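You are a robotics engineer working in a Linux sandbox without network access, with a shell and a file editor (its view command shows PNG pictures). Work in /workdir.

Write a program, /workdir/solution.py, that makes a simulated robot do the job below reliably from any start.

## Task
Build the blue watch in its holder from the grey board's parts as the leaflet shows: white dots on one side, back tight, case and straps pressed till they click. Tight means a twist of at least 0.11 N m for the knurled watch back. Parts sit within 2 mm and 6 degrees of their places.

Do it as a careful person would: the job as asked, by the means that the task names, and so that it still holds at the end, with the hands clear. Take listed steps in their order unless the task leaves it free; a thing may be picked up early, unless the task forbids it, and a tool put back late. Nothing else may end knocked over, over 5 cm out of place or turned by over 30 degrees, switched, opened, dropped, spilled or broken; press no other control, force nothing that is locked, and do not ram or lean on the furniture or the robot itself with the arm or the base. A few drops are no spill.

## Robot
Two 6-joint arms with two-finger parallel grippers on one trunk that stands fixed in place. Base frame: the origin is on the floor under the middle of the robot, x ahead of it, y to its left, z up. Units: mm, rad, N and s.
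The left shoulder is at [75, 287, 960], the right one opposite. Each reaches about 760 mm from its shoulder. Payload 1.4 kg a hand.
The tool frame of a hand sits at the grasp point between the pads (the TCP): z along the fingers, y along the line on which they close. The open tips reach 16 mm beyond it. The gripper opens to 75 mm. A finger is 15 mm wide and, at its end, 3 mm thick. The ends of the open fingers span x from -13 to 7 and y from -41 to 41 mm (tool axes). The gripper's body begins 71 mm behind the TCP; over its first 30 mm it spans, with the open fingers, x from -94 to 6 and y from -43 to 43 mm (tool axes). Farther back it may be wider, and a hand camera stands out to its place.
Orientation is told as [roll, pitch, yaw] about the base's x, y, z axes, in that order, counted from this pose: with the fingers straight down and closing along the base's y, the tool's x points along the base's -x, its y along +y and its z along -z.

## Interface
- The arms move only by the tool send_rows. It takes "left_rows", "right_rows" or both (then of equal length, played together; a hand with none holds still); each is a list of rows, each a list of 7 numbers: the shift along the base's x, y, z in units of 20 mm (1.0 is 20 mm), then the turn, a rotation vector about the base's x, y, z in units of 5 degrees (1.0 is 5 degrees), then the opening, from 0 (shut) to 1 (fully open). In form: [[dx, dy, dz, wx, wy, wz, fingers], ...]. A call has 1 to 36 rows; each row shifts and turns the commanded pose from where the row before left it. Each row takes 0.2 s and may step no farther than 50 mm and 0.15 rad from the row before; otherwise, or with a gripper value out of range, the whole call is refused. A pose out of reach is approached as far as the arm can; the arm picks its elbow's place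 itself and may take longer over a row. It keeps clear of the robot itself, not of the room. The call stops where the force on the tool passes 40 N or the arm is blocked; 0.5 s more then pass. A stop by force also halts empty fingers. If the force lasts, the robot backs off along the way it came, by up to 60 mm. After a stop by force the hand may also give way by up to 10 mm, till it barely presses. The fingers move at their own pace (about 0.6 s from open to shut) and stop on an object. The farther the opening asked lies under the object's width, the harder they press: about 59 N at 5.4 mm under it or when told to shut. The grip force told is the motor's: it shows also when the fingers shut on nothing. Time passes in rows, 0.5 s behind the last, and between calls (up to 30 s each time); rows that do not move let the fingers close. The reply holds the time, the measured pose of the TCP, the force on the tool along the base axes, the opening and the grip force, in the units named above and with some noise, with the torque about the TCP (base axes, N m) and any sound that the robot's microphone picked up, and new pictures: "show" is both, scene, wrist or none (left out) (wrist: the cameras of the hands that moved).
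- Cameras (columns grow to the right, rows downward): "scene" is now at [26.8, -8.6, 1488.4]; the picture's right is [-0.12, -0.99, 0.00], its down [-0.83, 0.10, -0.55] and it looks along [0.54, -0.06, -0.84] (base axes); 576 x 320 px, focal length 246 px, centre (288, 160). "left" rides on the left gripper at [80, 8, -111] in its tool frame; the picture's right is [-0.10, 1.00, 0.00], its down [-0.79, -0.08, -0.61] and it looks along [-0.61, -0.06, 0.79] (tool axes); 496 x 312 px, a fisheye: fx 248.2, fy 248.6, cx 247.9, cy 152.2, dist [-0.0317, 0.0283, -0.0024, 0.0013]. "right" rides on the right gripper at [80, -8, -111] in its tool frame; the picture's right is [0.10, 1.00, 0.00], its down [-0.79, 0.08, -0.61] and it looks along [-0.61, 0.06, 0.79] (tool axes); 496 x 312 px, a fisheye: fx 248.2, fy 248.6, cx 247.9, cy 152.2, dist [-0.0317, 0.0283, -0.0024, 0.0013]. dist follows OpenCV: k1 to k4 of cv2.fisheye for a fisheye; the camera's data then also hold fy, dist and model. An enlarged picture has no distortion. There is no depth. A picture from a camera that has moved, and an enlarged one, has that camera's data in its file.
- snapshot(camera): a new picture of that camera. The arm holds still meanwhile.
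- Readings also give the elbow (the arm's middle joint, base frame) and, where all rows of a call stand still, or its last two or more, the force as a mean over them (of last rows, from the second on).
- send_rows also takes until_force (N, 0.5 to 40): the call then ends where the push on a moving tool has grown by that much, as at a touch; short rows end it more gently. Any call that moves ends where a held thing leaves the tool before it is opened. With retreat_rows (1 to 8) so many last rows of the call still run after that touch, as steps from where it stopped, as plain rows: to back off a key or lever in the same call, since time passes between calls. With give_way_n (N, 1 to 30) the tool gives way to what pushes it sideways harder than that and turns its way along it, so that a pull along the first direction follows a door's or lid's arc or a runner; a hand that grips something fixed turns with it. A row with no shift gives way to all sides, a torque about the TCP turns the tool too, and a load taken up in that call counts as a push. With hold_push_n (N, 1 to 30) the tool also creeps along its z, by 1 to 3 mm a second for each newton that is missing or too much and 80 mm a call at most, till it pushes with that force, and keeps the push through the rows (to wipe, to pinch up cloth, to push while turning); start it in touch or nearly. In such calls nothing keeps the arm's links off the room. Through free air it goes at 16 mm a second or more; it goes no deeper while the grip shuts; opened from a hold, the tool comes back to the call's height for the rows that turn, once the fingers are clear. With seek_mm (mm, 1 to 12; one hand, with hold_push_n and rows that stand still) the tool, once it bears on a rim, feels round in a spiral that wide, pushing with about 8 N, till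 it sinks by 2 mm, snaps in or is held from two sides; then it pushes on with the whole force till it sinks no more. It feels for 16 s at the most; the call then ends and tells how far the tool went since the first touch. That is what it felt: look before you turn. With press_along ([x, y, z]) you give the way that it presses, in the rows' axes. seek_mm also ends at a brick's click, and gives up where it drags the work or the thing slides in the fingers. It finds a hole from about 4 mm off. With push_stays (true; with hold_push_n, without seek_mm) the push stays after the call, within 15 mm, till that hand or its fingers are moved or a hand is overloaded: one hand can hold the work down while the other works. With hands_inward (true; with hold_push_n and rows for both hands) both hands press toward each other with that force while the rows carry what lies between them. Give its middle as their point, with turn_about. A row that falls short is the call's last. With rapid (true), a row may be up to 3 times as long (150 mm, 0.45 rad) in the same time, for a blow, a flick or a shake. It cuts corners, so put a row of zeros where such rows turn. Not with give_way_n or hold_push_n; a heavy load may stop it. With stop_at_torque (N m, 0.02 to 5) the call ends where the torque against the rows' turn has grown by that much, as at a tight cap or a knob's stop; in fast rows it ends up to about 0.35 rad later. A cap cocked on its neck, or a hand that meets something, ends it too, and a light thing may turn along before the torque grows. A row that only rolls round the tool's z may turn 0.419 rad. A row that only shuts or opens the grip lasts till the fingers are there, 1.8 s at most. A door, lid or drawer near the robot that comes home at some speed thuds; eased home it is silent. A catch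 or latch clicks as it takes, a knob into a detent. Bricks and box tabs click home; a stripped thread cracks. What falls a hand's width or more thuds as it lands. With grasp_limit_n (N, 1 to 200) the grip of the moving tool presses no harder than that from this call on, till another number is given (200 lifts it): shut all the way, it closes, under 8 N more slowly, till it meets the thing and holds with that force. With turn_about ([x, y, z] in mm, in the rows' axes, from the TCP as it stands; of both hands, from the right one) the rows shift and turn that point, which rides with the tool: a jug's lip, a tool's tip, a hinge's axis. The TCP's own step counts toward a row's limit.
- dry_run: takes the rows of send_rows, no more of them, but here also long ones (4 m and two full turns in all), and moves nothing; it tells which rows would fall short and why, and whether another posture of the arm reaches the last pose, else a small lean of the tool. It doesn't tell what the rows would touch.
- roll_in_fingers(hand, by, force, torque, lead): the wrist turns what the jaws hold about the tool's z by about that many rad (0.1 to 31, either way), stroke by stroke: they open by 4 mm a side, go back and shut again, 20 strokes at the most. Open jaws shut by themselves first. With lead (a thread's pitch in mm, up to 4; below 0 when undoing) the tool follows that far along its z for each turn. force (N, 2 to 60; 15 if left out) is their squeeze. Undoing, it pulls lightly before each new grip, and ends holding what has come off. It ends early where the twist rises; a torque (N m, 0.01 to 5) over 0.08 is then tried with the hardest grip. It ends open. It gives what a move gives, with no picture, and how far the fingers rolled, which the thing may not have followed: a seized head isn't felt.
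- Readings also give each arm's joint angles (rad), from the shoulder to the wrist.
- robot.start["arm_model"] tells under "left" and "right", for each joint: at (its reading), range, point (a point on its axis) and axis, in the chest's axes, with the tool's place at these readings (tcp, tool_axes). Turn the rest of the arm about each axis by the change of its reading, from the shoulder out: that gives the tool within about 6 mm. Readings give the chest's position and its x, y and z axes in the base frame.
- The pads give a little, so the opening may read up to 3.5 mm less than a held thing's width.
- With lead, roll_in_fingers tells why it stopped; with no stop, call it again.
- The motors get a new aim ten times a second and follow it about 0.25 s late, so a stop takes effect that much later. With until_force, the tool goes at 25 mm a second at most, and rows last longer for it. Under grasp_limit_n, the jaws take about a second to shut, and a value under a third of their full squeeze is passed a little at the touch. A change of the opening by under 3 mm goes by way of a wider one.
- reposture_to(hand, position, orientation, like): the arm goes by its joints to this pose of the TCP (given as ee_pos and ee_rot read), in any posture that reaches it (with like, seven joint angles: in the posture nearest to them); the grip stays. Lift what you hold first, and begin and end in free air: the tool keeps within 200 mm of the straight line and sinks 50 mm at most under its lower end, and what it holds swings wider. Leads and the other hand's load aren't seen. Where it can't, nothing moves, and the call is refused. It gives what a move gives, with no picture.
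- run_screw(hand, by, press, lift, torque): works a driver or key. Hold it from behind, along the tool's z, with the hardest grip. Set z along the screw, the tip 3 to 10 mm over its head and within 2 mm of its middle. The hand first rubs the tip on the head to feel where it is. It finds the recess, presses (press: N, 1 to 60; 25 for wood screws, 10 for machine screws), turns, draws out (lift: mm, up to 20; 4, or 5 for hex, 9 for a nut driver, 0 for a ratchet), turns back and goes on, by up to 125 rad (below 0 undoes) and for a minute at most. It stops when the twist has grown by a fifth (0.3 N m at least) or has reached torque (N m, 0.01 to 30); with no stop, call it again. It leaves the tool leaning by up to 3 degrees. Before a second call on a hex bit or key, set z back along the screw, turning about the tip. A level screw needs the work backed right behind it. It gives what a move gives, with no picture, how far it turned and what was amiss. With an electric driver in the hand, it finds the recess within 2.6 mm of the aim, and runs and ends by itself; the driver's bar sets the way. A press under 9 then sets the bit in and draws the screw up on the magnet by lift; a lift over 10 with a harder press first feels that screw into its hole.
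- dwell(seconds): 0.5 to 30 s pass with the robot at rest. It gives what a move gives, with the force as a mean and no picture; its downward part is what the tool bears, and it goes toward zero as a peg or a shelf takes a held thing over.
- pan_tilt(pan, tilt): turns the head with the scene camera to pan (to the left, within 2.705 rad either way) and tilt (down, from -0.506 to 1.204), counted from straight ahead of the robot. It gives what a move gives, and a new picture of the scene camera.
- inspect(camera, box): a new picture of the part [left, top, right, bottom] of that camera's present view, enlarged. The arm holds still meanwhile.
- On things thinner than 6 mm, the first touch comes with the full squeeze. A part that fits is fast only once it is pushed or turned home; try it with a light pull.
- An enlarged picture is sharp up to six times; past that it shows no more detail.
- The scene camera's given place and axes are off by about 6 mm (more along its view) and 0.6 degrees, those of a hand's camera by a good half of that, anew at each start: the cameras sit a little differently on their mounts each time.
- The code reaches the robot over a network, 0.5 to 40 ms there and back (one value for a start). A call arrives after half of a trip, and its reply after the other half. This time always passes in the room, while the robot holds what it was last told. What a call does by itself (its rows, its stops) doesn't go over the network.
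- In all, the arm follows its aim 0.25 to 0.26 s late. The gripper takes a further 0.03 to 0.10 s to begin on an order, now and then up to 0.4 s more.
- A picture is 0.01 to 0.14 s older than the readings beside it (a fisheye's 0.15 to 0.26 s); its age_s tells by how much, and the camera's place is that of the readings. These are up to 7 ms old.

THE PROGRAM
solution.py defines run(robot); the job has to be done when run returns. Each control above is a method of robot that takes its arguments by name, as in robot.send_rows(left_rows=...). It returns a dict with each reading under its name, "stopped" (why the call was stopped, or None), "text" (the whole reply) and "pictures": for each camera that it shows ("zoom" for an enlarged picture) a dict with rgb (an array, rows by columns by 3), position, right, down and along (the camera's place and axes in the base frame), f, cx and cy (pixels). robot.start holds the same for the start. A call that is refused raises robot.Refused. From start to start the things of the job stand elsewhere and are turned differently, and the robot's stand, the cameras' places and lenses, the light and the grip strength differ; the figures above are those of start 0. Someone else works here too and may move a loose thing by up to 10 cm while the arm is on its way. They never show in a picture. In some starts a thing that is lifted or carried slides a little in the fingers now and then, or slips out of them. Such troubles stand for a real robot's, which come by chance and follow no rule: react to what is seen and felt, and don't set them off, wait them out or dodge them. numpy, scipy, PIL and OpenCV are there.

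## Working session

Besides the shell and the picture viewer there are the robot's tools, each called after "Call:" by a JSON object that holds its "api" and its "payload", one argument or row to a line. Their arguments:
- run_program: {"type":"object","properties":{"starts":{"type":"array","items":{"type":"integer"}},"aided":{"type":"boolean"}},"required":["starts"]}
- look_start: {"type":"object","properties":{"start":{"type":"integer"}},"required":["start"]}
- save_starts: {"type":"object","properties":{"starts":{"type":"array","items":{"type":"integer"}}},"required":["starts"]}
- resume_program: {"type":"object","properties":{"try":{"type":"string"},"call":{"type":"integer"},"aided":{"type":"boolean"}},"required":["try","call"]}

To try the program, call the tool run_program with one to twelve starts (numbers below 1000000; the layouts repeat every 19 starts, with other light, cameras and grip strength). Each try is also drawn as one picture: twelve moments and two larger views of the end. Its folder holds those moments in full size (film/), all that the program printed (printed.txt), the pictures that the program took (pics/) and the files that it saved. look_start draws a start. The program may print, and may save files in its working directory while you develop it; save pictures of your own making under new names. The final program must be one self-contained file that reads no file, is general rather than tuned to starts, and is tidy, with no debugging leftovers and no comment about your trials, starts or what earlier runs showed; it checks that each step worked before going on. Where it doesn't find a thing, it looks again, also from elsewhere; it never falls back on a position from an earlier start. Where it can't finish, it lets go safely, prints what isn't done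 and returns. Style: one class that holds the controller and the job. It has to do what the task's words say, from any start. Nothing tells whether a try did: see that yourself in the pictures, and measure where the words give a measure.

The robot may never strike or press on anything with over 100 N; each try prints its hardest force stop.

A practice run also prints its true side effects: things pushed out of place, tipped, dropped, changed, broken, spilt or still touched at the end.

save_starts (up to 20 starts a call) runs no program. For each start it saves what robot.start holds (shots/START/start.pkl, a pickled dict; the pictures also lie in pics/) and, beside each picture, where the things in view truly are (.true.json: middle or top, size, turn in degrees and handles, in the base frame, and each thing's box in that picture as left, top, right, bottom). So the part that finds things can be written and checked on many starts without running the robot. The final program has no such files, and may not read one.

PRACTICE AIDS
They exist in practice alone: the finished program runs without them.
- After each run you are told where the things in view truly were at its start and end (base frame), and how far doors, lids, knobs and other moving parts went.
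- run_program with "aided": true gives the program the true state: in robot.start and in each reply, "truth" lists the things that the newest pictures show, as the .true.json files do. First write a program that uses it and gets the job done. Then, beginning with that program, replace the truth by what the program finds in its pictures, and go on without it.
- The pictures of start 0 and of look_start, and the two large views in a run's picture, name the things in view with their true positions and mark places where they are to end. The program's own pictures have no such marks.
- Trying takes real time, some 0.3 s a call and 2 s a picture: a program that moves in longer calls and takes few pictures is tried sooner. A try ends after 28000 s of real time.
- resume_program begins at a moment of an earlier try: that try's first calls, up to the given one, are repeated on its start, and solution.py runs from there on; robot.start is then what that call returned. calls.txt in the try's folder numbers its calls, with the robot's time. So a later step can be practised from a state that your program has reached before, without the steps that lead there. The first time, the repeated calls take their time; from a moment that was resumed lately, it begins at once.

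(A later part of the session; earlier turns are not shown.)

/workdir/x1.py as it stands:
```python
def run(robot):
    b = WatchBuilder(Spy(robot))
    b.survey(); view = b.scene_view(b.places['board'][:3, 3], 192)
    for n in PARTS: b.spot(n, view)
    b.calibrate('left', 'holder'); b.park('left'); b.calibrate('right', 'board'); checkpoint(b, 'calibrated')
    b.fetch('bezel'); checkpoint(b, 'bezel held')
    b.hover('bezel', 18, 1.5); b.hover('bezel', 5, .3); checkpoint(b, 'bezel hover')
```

```bash
cd /workdir && wc -l src/*.py hooks.py x1.py && cat mk.sh && cat src/a_geometry.py src/b_shapes.py
```

```text
  104 src/a_geometry.py
  159 src/b_shapes.py
  206 src/c_vision.py
  446 src/d_job.py
   48 hooks.py
    7 x1.py
  970 total
#!/bin/bash
# ./mk.sh x.py : dev build ; ./mk.sh : final build
cd /workdir
if [ -n "$1" ]; then cat src/[a-z]_*.py hooks.py "$1" > solution.py; else cat src/[a-z]_*.py > solution.py; fi
python3 -m py_compile solution.py
"""Builds the blue watch in its holder.

The scene camera finds the things roughly. The right hand brings each part to a spot that both
arms reach, and the left hand puts it into the holder. All fine work is steered by fitting the
known outlines of holder, parts and fingers to enlarged pictures of the hand cameras.
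Lengths are in mm. Poses are 4 x 4 matrices; a thing's frame sits in the middle of its underside.
"""
from types import SimpleNamespace

import cv2
import numpy as np
from numpy.linalg import inv, norm
from scipy.spatial.transform import Rotation


# ---------------------------------------------------------------------------------- geometry

def pose(place=(0, 0, 0), yaw=0.0, pitch=0.0, roll=0.0):
    """A pose from a place and angles in degrees."""
    matrix = np.eye(4)
    matrix[:3, :3] = Rotation.from_euler('xyz', [roll, pitch, yaw], degrees=True).as_matrix()
    matrix[:3, 3] = place
    return matrix


def from_twist(twist):
    matrix = np.eye(4)
    matrix[:3, :3] = Rotation.from_rotvec(twist[3:]).as_matrix()
    matrix[:3, 3] = twist[:3]
    return matrix


def difference(goal, start):
    """The shift and the rotation vector, in base axes, that lead from one pose to another."""
    turn = Rotation.from_matrix(goal[:3, :3] @ start[:3, :3].T).as_rotvec()
    return np.r_[goal[:3, 3] - start[:3, 3], turn]


def apply(matrix, points):
    return points @ np.swapaxes(matrix[..., :3, :3], -1, -2) + matrix[..., None, :3, 3]


def raised(matrix, height):
    return pose((0, 0, height)) @ matrix


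def yaw_of(matrix):
    return np.degrees(np.arctan2(matrix[1, 0], matrix[0, 0]))


def tilt_of(matrix):
    return np.degrees(np.arccos(np.clip(matrix[2, 2], -1, 1)))


def levelled(matrix):
    return pose(matrix[:3, 3], yaw_of(matrix))


def lattice(*axes):
    return np.stack(np.meshgrid(*axes, indexing='ij'), -1).reshape(-1, len(axes)).astype(float)


def spread(reach, step):
    """Evenly spaced values from -reach to reach, zero among them."""
    count = int(round(reach / step))
    return np.arange(-count, count + 1) * step


# -------------------------------------------------------------------------------- kinematics

DOWN = pose(pitch=180)                      # the tool with its fingers straight down
ARM_BASE = {'left': np.array([60.0, 300, 960]), 'right': np.array([60.0, -300, 960])}
SHOULDER, UPPER_ARM, FOREARM, ELBOW_BEND, WRIST = 20.0, 264.0, 252.2, 0.241, 74.0
WRIST_TO_TCP = np.array([44.0, 0, 166.4])
WRIST_LIMITS = np.array([1.536, 1.536, 2.059])


def forward(hand, q):
    """The tool's pose for the joints (azimuth, shoulder, elbow, wrist pitch, roll and yaw)."""
    pitch, forearm = q[1] + q[2] + q[3] - np.pi, q[1] + q[2] - ELBOW_BEND
    out = SHOULDER + UPPER_ARM * np.sin(q[1]) + FOREARM * np.sin(forearm) - WRIST * np.sin(pitch)
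    up = UPPER_ARM * np.cos(q[1]) + FOREARM * np.cos(forearm) - WRIST * np.cos(pitch)
    wrist = from_twist(np.r_[out, 0, up, Rotation.from_euler('YXZ', [pitch, q[4], q[5]]).as_rotvec()])
    return pose(ARM_BASE[hand], np.degrees(q[0])) @ wrist @ DOWN @ pose(WRIST_TO_TCP)


def inverse(hand, tools):
    """The joints for one or many tool poses, and by how much the arm could stretch farther."""
    axes = tools[..., :3, :3]
    x, y, z = np.moveaxis(tools[..., :3, 3] - axes @ WRIST_TO_TCP - ARM_BASE[hand], -1, 0)
    azimuth = np.arctan2(y, x)
    cos, sin = np.cos(azimuth)[..., None], np.sin(azimuth)[..., None]
    axes = axes @ DOWN[:3, :3]
    ahead, across = cos * axes[..., 0, :] + sin * axes[..., 1, :], cos * axes[..., 1, :] - sin * axes[..., 0, :]
    pitch = np.arctan2(ahead[..., 2], axes[..., 2, 2])
    roll, yaw = -np.arcsin(across[..., 2]), np.arctan2(across[..., 0], across[..., 1])
    out, up = np.hypot(x, y) - SHOULDER + WRIST * np.sin(pitch), z + WRIST * np.cos(pitch)
    span = np.hypot(out, up)
    bend = np.arccos(np.clip((span ** 2 - UPPER_ARM ** 2 - FOREARM ** 2) / (2 * UPPER_ARM * FOREARM), -1, 1))
    shoulder = np.arctan2(out, up) - np.arctan2(FOREARM * np.sin(bend), UPPER_ARM + FOREARM * np.cos(bend))
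    elbow = bend + ELBOW_BEND
    q = np.stack([azimuth, shoulder, elbow, pitch + np.pi - shoulder - elbow, roll, yaw], -1)
    return q, UPPER_ARM + FOREARM - span


# ------------------------------------------------------------------------------------ shapes

def box(x, y, z, edges='tbv', colour=None):
    """A block over three ranges. Its edges that show: t(op), b(ottom), v(ertical)."""
    low, high = np.sort(np.array([x, y, z], float), 1).T
    return SimpleNamespace(radius=None, low=low, high=high, edges=edges, colour=colour)


def tube(radius, z, bore=0.0, at=(0, 0), edges='tbi', colour=None):
    """An upright cylinder. Its circles that show: t(op), b(ottom), i and j (the bore's top and bottom)."""
    at = np.array(at, float)
    return SimpleNamespace(radius=radius, bore=bore, at=at, low=np.r_[at - radius, z[0]],
                           high=np.r_[at + radius, z[1]], edges=edges, colour=colour)


def distance(solids, points):
    """How far points lie outside a group of solids; below zero inside."""
    nearest = np.full(points.shape[:-1], np.inf)
    for solid in solids:
        gaps = np.maximum(solid.low - points, points - solid.high)
        if solid.radius:
            gaps[..., 0] = norm(points[..., :2] - solid.at, axis=-1) - solid.radius
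            gaps[..., 1] = solid.bore - solid.radius - gaps[..., 0] if solid.bore else -np.inf
        nearest = np.minimum(nearest, norm(np.maximum(gaps, 0), axis=-1) + np.minimum(gaps.max(-1), 0))
    return nearest


def shadowed(solids, eye, points, margin):
    """Which points the solids, grown by a margin, hide from the eye."""
    rays = eye - points + 1e-9
    hidden = np.zeros(len(points), bool)
    for solid in solids:
        if solid.high[2] - solid.low[2] < 0.3:
            continue
        a, b = (solid.low - margin - points) / rays, (solid.high + margin - points) / rays
        enter, leave = np.maximum(np.minimum(a, b).max(1), 0), np.minimum(np.maximum(a, b).min(1), 1)
        hit = leave > enter
        if solid.radius:
            start, way = points[:, :2] - solid.at, rays[:, :2]
            closest = np.clip(-(start * way).sum(1) / (way * way).sum(1), enter, leave)
            r0, r1, r2 = (norm(start + t[:, None] * way, axis=1) for t in (closest, enter, leave))
            hit &= (r0 < solid.radius + margin) & (np.maximum(r1, r2) > solid.bore - margin)
        hidden |= hit
    return hidden


def along_lines(lines, step):
    """Points along pairs of ends, each followed by its direction."""
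    rows = [np.zeros((0, 6))]
    for a, b in np.array(lines, float):
        count = max(1, int(norm(b - a) / step))
        share = (np.arange(count)[:, None] + 0.5) / count
        rows.append(np.c_[a + share * (b - a), np.tile((b - a) / norm(b - a), (count, 1))])
    return np.vstack(rows)


def edge_points(solid, step):
    (x0, y0, z0), (x1, y1, z1) = solid.low, solid.high
    if solid.radius:
        circles = dict(t=(solid.radius, z1), b=(solid.radius, z0), i=(solid.bore, z1), j=(solid.bore, z0))
        rows = [np.zeros((0, 6))]
        for r, z in (circles[edge] for edge in solid.edges if circles[edge][0]):
            a = np.linspace(0, 2 * np.pi, max(16, int(2 * np.pi * r / step)), endpoint=False)
            rows.append(np.c_[solid.at + r * np.c_[np.cos(a), np.sin(a)], a * 0 + z, -np.sin(a), np.cos(a), a * 0])
        return np.vstack(rows)
    corners = [(x0, y0), (x1, y0), (x1, y1), (x0, y1)]
    lines = []
    for a, b in zip(corners, corners[1:] + corners[:1]):
        kinds = dict(t=(a + (z1,), b + (z1,)), b=(a + (z0,), b + (z0,)), v=(a + (z0,), a + (z1,)))
        lines += [kinds[edge] for edge in solid.edges]
    return along_lines(lines, step)


def thinned(rows, count):
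    return rows[np.unique(np.linspace(0, len(rows) - 1, count).astype(int))] if len(rows) else rows


def shape(colour, solids, step=1.0, marks=(), contrast=0.5, turns=True):
    """A rigid thing with the points at which it shows edges and colours.

    Each of its paints is a weight, a colour and points. Its own colour counts for it on its top
    faces and, by the given contrast, against it on the ground around it. Marks tell its ends apart.
    """
    low, high = np.min([s.low for s in solids], 0), np.max([s.high for s in solids], 0)
    border = 0.1 * (high - low)[:2].min()
    spots = lattice(*(np.linspace(a - 2 * border, b + 2 * border, 67) for a, b in zip(low[:2], high[:2])), [0])
    gap, coloured = np.full(len(spots), np.inf), np.zeros(len(spots), bool)
    for solid in sorted(solids, key=lambda s: s.high[2]):
        outside = distance([solid], np.c_[spots[:, :2], np.full(len(spots), solid.high[2])])
        coloured[outside <= 0], spots[outside <= 0, 2] = solid.colour is None, solid.high[2]
        gap = np.minimum(gap, outside)
    around = (gap > border) & (gap < 2 * border)
    paints = [(1.0, colour, thinned(spots[coloured], 61)), (-contrast, colour, thinned(spots[around], 41))]
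    paints += [(weight, name, np.array([place], float)) for weight, name, place in marks]
    return SimpleNamespace(solids=solids, edges=np.vstack([edge_points(s, step) for s in solids]), paints=paints,
                           low=low, high=high, size=(high - low)[:2].max(), turns=turns)


def strap(length, extras, marks):
    """A strap's frame sits in its slot, and it runs along -y."""
    return shape('blue', [box((-10, 10), (-6.03, 6.03), (0, 4.2)), box((-9.21, 9.21), (-length, -6.03), (0, 2.57)),
                          box((-5.21, 5.21), (-2.21, 2.21), (4.2, 4.21), 't', 'other')] + extras, marks=marks)


ENDS = (-1, 1)
CORNERS = [(x, y) for x in ENDS for y in ENDS]
HOLES = np.arange(7) * 6 - 87.5
SHAPES = {
    'holder': shape('pale', [
        box((-35, 35), (-125, 125), (0, 10.4), 't'), tube(27.35, (10.4, 13.6), edges='t'),
        tube(5.0, (10.4, 10.5), 3.6, (-22.3, -60.8), 'ti', 'other'),
        *(tube(3.0, (13.6, 15.9), at=(17.5 * x, 17.5 * y), edges='b') for x, y in CORNERS),
        *(tube(1.83, (15.9, 17.1), at=(17.5 * x, 17.5 * y), edges='t') for x, y in CORNERS),
        *(tube(1.6, (13.6, 24.5), at=(12 * x, 23 * y), edges='') for x, y in CORNERS),
        *(box((-6, 6), (23.9 * y, 35.8 * y), (10.4, 19.35), 'tv') for y in ENDS),
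        *(box((-5.47, 5.47), (40.5 * y, 120.8 * y), (10.4, 21.4)) for y in ENDS)], 1.5,
        [(0.1, 'dark', (-22.3 + 3 * x, -60.8 + 3 * y, 10.4)) for x, y in CORNERS]),
    'board': shape('pale', [
        box((-95, 95), (-125, 125), (0, 6), 't'), box((-93, -84), (28, 123), (6, 6.1), 't'),
        tube(12.5, (6, 14), at=(55.7, 0), edges='tb', colour='other')], 2.5, [(0.3, 'black', (55.7, 0, 14))]),
    'leaflet': shape('pale', [box((0, 325), (-210, 210), (-1, 0), 't')], 8.0),
    'bezel': shape('orange', [tube(21.2, (0, 4.8), 19.8), tube(19.8, (0, 0.5), 15.57, edges='i')], turns=False),
    'case': shape('blue', [
        tube(20.22, (4.26, 12), 18.49), tube(19.6, (0, 4.26), 18.49, edges=''), tube(18.49, (0, 1.83), 14.3, edges='i'),
        tube(2.03, (9.73, 9.75), at=(0, -22.64), edges='t', colour='other'),
        *(box((-9.9, 9.9), (18.8 * y, 25.34 * y), (5.03, 9.73)) for y in ENDS),
        *(box((-8, 8), (25.34 * y, 35.5 * y), (4.83, 6.27)) for y in ENDS),
        *(box((-4.83, 4.83), (30.02 * y, 33.72 * y), (6.27, 10.15), 't', 'other') for y in ENDS)],
        marks=[(0.15, 'pale', (0, -22.64, 9.75)), (-0.15, 'pale', (0, 22.64, 9.75))]),
    'display': shape('pale', [
        tube(17.5, (2.6, 3.6), edges='t'), tube(16, (0, 2.6), edges=''),
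        box((-5.49, 9.2), (-13.22, 7.53), (3.6, 8.09), 't'), box((-5.49, 9.2), (7.53, 14.16), (3.6, 8.09), 't', 'other'),
        tube(4.15, (3.6, 7.31), at=(-10.14, -0.86), edges='t', colour='other')],
        marks=[(0.1, 'amber', (x, 11, 8.09)) for x in (-2, 2, 6)], contrast=0.0),
    'ring': shape('yellow', [tube(17.5, (0, 4.3), 15.83, edges='tbij')], turns=False),
    'back': shape('pale', [
        tube(18, (0, 2.03), edges=''), tube(20.6, (2.03, 5.69), edges='tb'), tube(19.8, (5.69, 7), edges='t'),
        tube(13.16, (7, 7.01), edges='t')], contrast=0.0, turns=False),
    'buckle strap': strap(61.8, [tube(1.72, (2.57, 2.6), at=(0, -10.19), edges='t', colour='other'),
                                 box((-11, 11), (-74.5, -61.8), (0, 2.58), colour='other')],
                          [(0.15, 'pale', (0, -10.19, 2.6)), (-0.3, 'blue', (0, -70, 2.6))]),
    'holed strap': strap(99.5, [tube(1.1, (2.57, 2.6), at=(0, y), edges='t', colour='other') for y in HOLES],
                         [(0.08, 'dark', (0, y, 2.6)) for y in HOLES] + [(0.2, 'dark', (0, 0, 4.2))]),
}

# One finger's outline as its camera sees it, and three sections through the finger, in tool axes
# with y counted from the pad.
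FINGER_OUTLINE = np.array([(7, 15.8, -31.2), (6.8, 7.66, -11.3), (6.7, 2.97, 15.2), (6.5, 1.75, 16.6),
                           (6, 0, 16), (-4.8, 0, 15.85), (-26.8, 0, -11)])
FINGER_SECTIONS = np.array([[(x, y, z) for x in (back, 6.5) for y in (0, thickness)]
                            for back, thickness, z in ((-4.8, 3, 16), (-27, 7.7, -11), (-76, 32, -71))])


def on_fingers(points, width):
    """Points of one finger, mirrored onto both at this opening."""
    points = points + (0, width / 2, 0)
    return np.stack([points * (1, -1, 1), points])
```

```bash
cd /workdir && cat src/c_vision.py
```

```text
# ------------------------------------------------------------------------------------ vision

def ramp(value, low, high):
    return np.clip((value - low) / (high - low), 0, 1)


def camera_pose(picture):
    matrix = np.eye(4)
    matrix[:3, :3] = Rotation.from_matrix(np.c_[picture['right'], picture['down'], picture['along']]).as_matrix()
    matrix[:3, 3] = picture['position']
    return matrix


def make_view(picture, camera):
    """An enlarged picture with the pose of its camera."""
    image = picture['rgb'].astype(np.float32)
    return SimpleNamespace(image=image, smooth=cv2.GaussianBlur(image, (0, 0), 0.7), camera=camera, f=picture['f'],
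                           centre=np.array([picture['cx'], picture['cy']]) - 0.5,
                           clear=np.ones(image.shape[:2], np.uint8), maps={})


def project(view, points):
    """The pixels of points that are given in the camera's frame."""
    return view.centre + view.f * points[..., :2] / np.maximum(points[..., 2:], 1)


def pixels_per_mm(view, where):
    return view.f / norm(where[:3, 3] - view.camera[:3, 3])


def colour_map(image, colour):
    """How well each pixel shows a colour, from 0 to 1."""
    r, g, b = cv2.split(image)
    top, bottom = np.maximum(np.maximum(r, g), b), np.minimum(np.minimum(r, g), b)
    if colour == 'blue':
        return ramp((b - r) / (b + r + 15), 0.15, 0.35)
    if colour == 'orange':
        return ramp((r - g) / (r + g + 15), 0.18, 0.26) * ramp(r - g, 40, 70)
    if colour == 'yellow':
        return ramp((g - b) / (g + b + 15), 0.1, 0.22) * ramp(g / (r + 1), 0.68, 0.76) * ramp(g, 40, 80)
    if colour == 'amber':
        return ramp((r - b) / (r + b + 15), 0.2, 0.4) * ramp(g / (r + 1), 0.5, 0.6)
    if colour == 'pale':
        return ramp(bottom / (top + 1), 0.45, 0.6) * ramp(top, 50, 80)
    if colour == 'black':
        return 1 - ramp(top, 40, 70)
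    return ramp(1 - top / (cv2.dilate(top, np.ones((7, 7))) + 1), 0.05, 0.3)


def feature_map(view, kind, blur):
    """A colour map, or for 'edges' each pixel's edge direction as a vector of twice its angle."""
    blur = max(0.7, round(blur * 2) / 2)
    if (kind, blur) not in view.maps:
        if kind == 'edges':
            image = cv2.GaussianBlur(view.image, (0, 0), blur) * (blur / 8)
            gx, gy = cv2.Sobel(image, -1, 1, 0), cv2.Sobel(image, -1, 0, 1)
            xx, xy, yy = (gx * gx).sum(2), (gx * gy).sum(2), (gy * gy).sum(2)
            found = np.dstack([xx - yy, 2 * xy]) * (view.clear / (xx + yy + 9))[..., None]
        else:
            found = cv2.GaussianBlur(colour_map(view.smooth, kind) * view.clear, (0, 0), blur)
        view.maps[kind, blur] = found
    return view.maps[kind, blur]


def unhidden(view, thing, where, points, others):
    """Which of a thing's points neither it nor the other things hide."""
    seen = ~shadowed(thing.solids, (inv(where) @ view.camera)[:3, 3], points, -0.08)
    for other, place in others:
        seen &= ~shadowed(other.solids, (inv(place) @ view.camera)[:3, 3], apply(inv(place) @ where, points), 0.3)
    return seen


def in_picture(view, pixels):
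    height, width = view.clear.shape
    column, row = np.round(pixels).astype(int).T
    inside = (column > 4) & (column < width - 5) & (row > 4) & (row < height - 5)
    return inside & (view.clear[np.clip(row, 0, height - 1), np.clip(column, 0, width - 1)] > 0)


def edge_pixels(view, to_camera, edges):
    """The pixels of edge points and the edges' normals there."""
    pixels = project(view, apply(to_camera, edges[:, :3]))
    way = project(view, apply(to_camera, edges[:, :3] + 0.1 * edges[:, 3:])) - pixels
    return pixels, way[:, ::-1] * (-1, 1) / (norm(way, axis=1, keepdims=True) + 1e-9)


def scan(view, thing, where, shifts, grain, others=()):
    """Scores a thing at a pose under many shifts: up to 1 for its edges and 1 for its colours.

    With a single shift only the points in the picture count, otherwise all that face the camera.
    """
    to_camera = inv(view.camera) @ where
    moves = (shifts @ view.camera[:3, :3]).T.astype(np.float32)
    blur = 0.4 * grain * pixels_per_mm(view, where)

    def counted(points):
        seen = unhidden(view, thing, where, points, others)
        return seen & in_picture(view, project(view, apply(to_camera, points))) if len(shifts) == 1 else seen

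    def sample(kind, points):
        x, y, z = apply(to_camera, points).T.astype(np.float32)[:, :, None] + moves[:, None]
        z = np.float32(view.f) / np.maximum(z, 1)
        column, row = view.centre.astype(np.float32)
        return cv2.remap(feature_map(view, kind, blur), x * z + column, y * z + row, cv2.INTER_LINEAR)

    scores = np.zeros(len(shifts))
    edges = thing.edges if len(shifts) == 1 else thinned(thing.edges, 250 if len(shifts) < 3000 else 130)
    edges = edges[counted(edges[:, :3])]
    if len(edges) > 15:
        x, y = edge_pixels(view, to_camera, edges)[1].T.astype(np.float32)
        found = sample('edges', edges[:, :3])
        scores += ((x * x - y * y) @ found[..., 0] + 2 * x * y @ found[..., 1]) / len(edges)
    for weight, colour, points in thing.paints:
        points = points[counted(points)]
        if weight and len(points):
            scores += weight * sample(colour, points).mean(0)
    return scores


def nearest_edges(view, pixels, normals, window):
    """How far along each normal the likeliest edge lies, and a weight for its strength."""
    steps = np.arange(-window - 2.0, window + 3)
    profile = 0
    for aside in (-1.5, 0, 1.5):
        at = (pixels + aside * normals[:, ::-1] * (1, -1))[:, None] + steps[:, None] * normals[:, None]
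        profile += cv2.remap(view.smooth, at.astype(np.float32), None, cv2.INTER_LINEAR, borderMode=cv2.BORDER_REPLICATE)
    slope = norm(profile[:, 2:] - profile[:, :-2], axis=2) / 3
    before, peak, after, steps = slope[:, :-2], slope[:, 1:-1], slope[:, 2:], steps[2:-2]
    weight = ((peak >= before) & (peak > after) & (peak > 4)) * peak / (peak + 15)
    best = np.arange(len(pixels)), (weight * np.exp(-0.5 * (steps / (0.8 * window)) ** 2)).argmax(1)
    fraction = 0.5 * (before - after)[best] / np.minimum((before - 2 * peak + after)[best], -1e-6)
    return steps[best[1]] + np.clip(fraction, -0.5, 0.5), weight[best]


def fit(view, thing, where, doubt, others=(), windows=(1.5, 1.0, 0.6, 0.4, 0.3)):
    """Moves a pose onto the picture's edges. Doubt is how far it may be off: 3 lengths, 3 angles in degrees."""
    prior = np.diag(1 / (np.array(doubt) * ([1] * 3 + [np.pi / 180] * 3)) ** 2)
    total = np.zeros(6)
    for window in windows:
        edges = thing.edges[unhidden(view, thing, where, thing.edges[:, :3], others)]
        window = max(2, int(window * pixels_per_mm(view, where)))
        for _ in range(2):
            to_camera = inv(view.camera) @ where
            pixels, normals = edge_pixels(view, to_camera, edges)
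            seen = in_picture(view, pixels)
            if seen.sum() < 15:
                return where
            points, pixels, normals = edges[seen, :3], pixels[seen], normals[seen]
            miss, strength = nearest_edges(view, pixels, normals, window)
            slopes = np.stack([((project(view, apply(to_camera, points + step)) - pixels) * normals).sum(1) * 100
                               for step in np.eye(3) / 100], 1)
            slopes = np.c_[slopes, np.cross(points, slopes)]
            change = np.zeros(6)
            for _ in range(6):
                weights = 0.5 * strength / (1 + ((miss - slopes @ change) / max(0.35 * window, 0.7)) ** 2) ** 2
                change = np.linalg.solve(slopes.T * weights @ slopes + prior, slopes.T * weights @ miss - prior @ total)
            where, total = where @ from_twist(change), total + change
    return where


def search(view, thing, guesses, reach, doubt, others=(), tries=3):
    """The best pose within reach of the guesses, which differ in turn or height, and its score."""
    reach = np.broadcast_to(reach, 2)
    grain = max(np.sqrt(reach.prod()) / 80, min(reach.min() / 20, thing.size / 25), 0.5 / pixels_per_mm(view, guesses[0]), 0.4)
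    shifts = lattice(spread(reach[0], grain), spread(reach[1], grain), [0])
    if reach.min() > 40:
        nearby = SimpleNamespace(solids=[], edges=thing.edges[:0],
                                 paints=[(1, thing.paints[0][1], lattice(spread(18, 6), spread(18, 6), [4]))])
        shifts = shifts[scan(view, nearby, guesses[0], shifts, grain) > 0.03]
        if len(shifts) < 2:
            return guesses[0], 0.0
    scores = np.array([scan(view, thing, guess, shifts, grain, others) for guess in guesses])
    best = -np.inf, None
    for _ in range(tries):
        index, shift = np.unravel_index(scores.argmax(), scores.shape)
        where = pose(shifts[shift]) @ guesses[index]
        alike = [norm(guess[:3, :3] - where[:3, :3]) < 0.8 and abs(guess[2, 3] - where[2, 3]) < 3 for guess in guesses]
        scores[np.ix_(alike, norm(shifts - shifts[shift], axis=1) < thing.size / 8)] = -np.inf
        where = fit(view, thing, where, doubt, others, [w for w in (2.5 * grain, 1.5 * grain, grain) if w > 1.5])
        where = fit(view, thing, where, doubt, others)
        best = max(best, (agreement(view, thing, where, others), where), key=lambda found: found[0])
    return best[::-1]


def agreement(view, thing, where, others=()):
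    return scan(view, thing, where, np.zeros((1, 3)), 0.5, others)[0]


def finger_shift(view, tool, width):
    """By how much, in tool axes, the camera sits off its assumed place, and the share of outline found."""
    edges = np.vstack([along_lines(list(zip(line, line[1:])), 1.0) for line in on_fingers(FINGER_OUTLINE, width)])
    fingers = SimpleNamespace(solids=[], edges=edges, paints=[])
    shifts = lattice(*[spread(10.5, 0.75)] * 3) @ tool[:3, :3].T
    where = pose(shifts[scan(view, fingers, tool, shifts, 1.0).argmax()]) @ tool
    where = fit(view, fingers, where, (3, 3, 3, 0.01, 0.01, 0.01), windows=(1.0, 0.6, 0.4, 0.4))
    return (inv(where) @ tool)[:3, 3], agreement(view, fingers, where)


def mask_fingers(view, tool, width):
    for sections in on_fingers(FINGER_SECTIONS, width):
        pixels = project(view, apply(inv(view.camera) @ tool, sections))
        for piece in (pixels[:2], pixels[1:]):
            cv2.fillConvexPoly(view.clear, cv2.convexHull(np.round(piece).reshape(-1, 2).astype(np.int32)), 0)
    view.clear = cv2.erode(view.clear, np.ones((7, 7), np.uint8))
```

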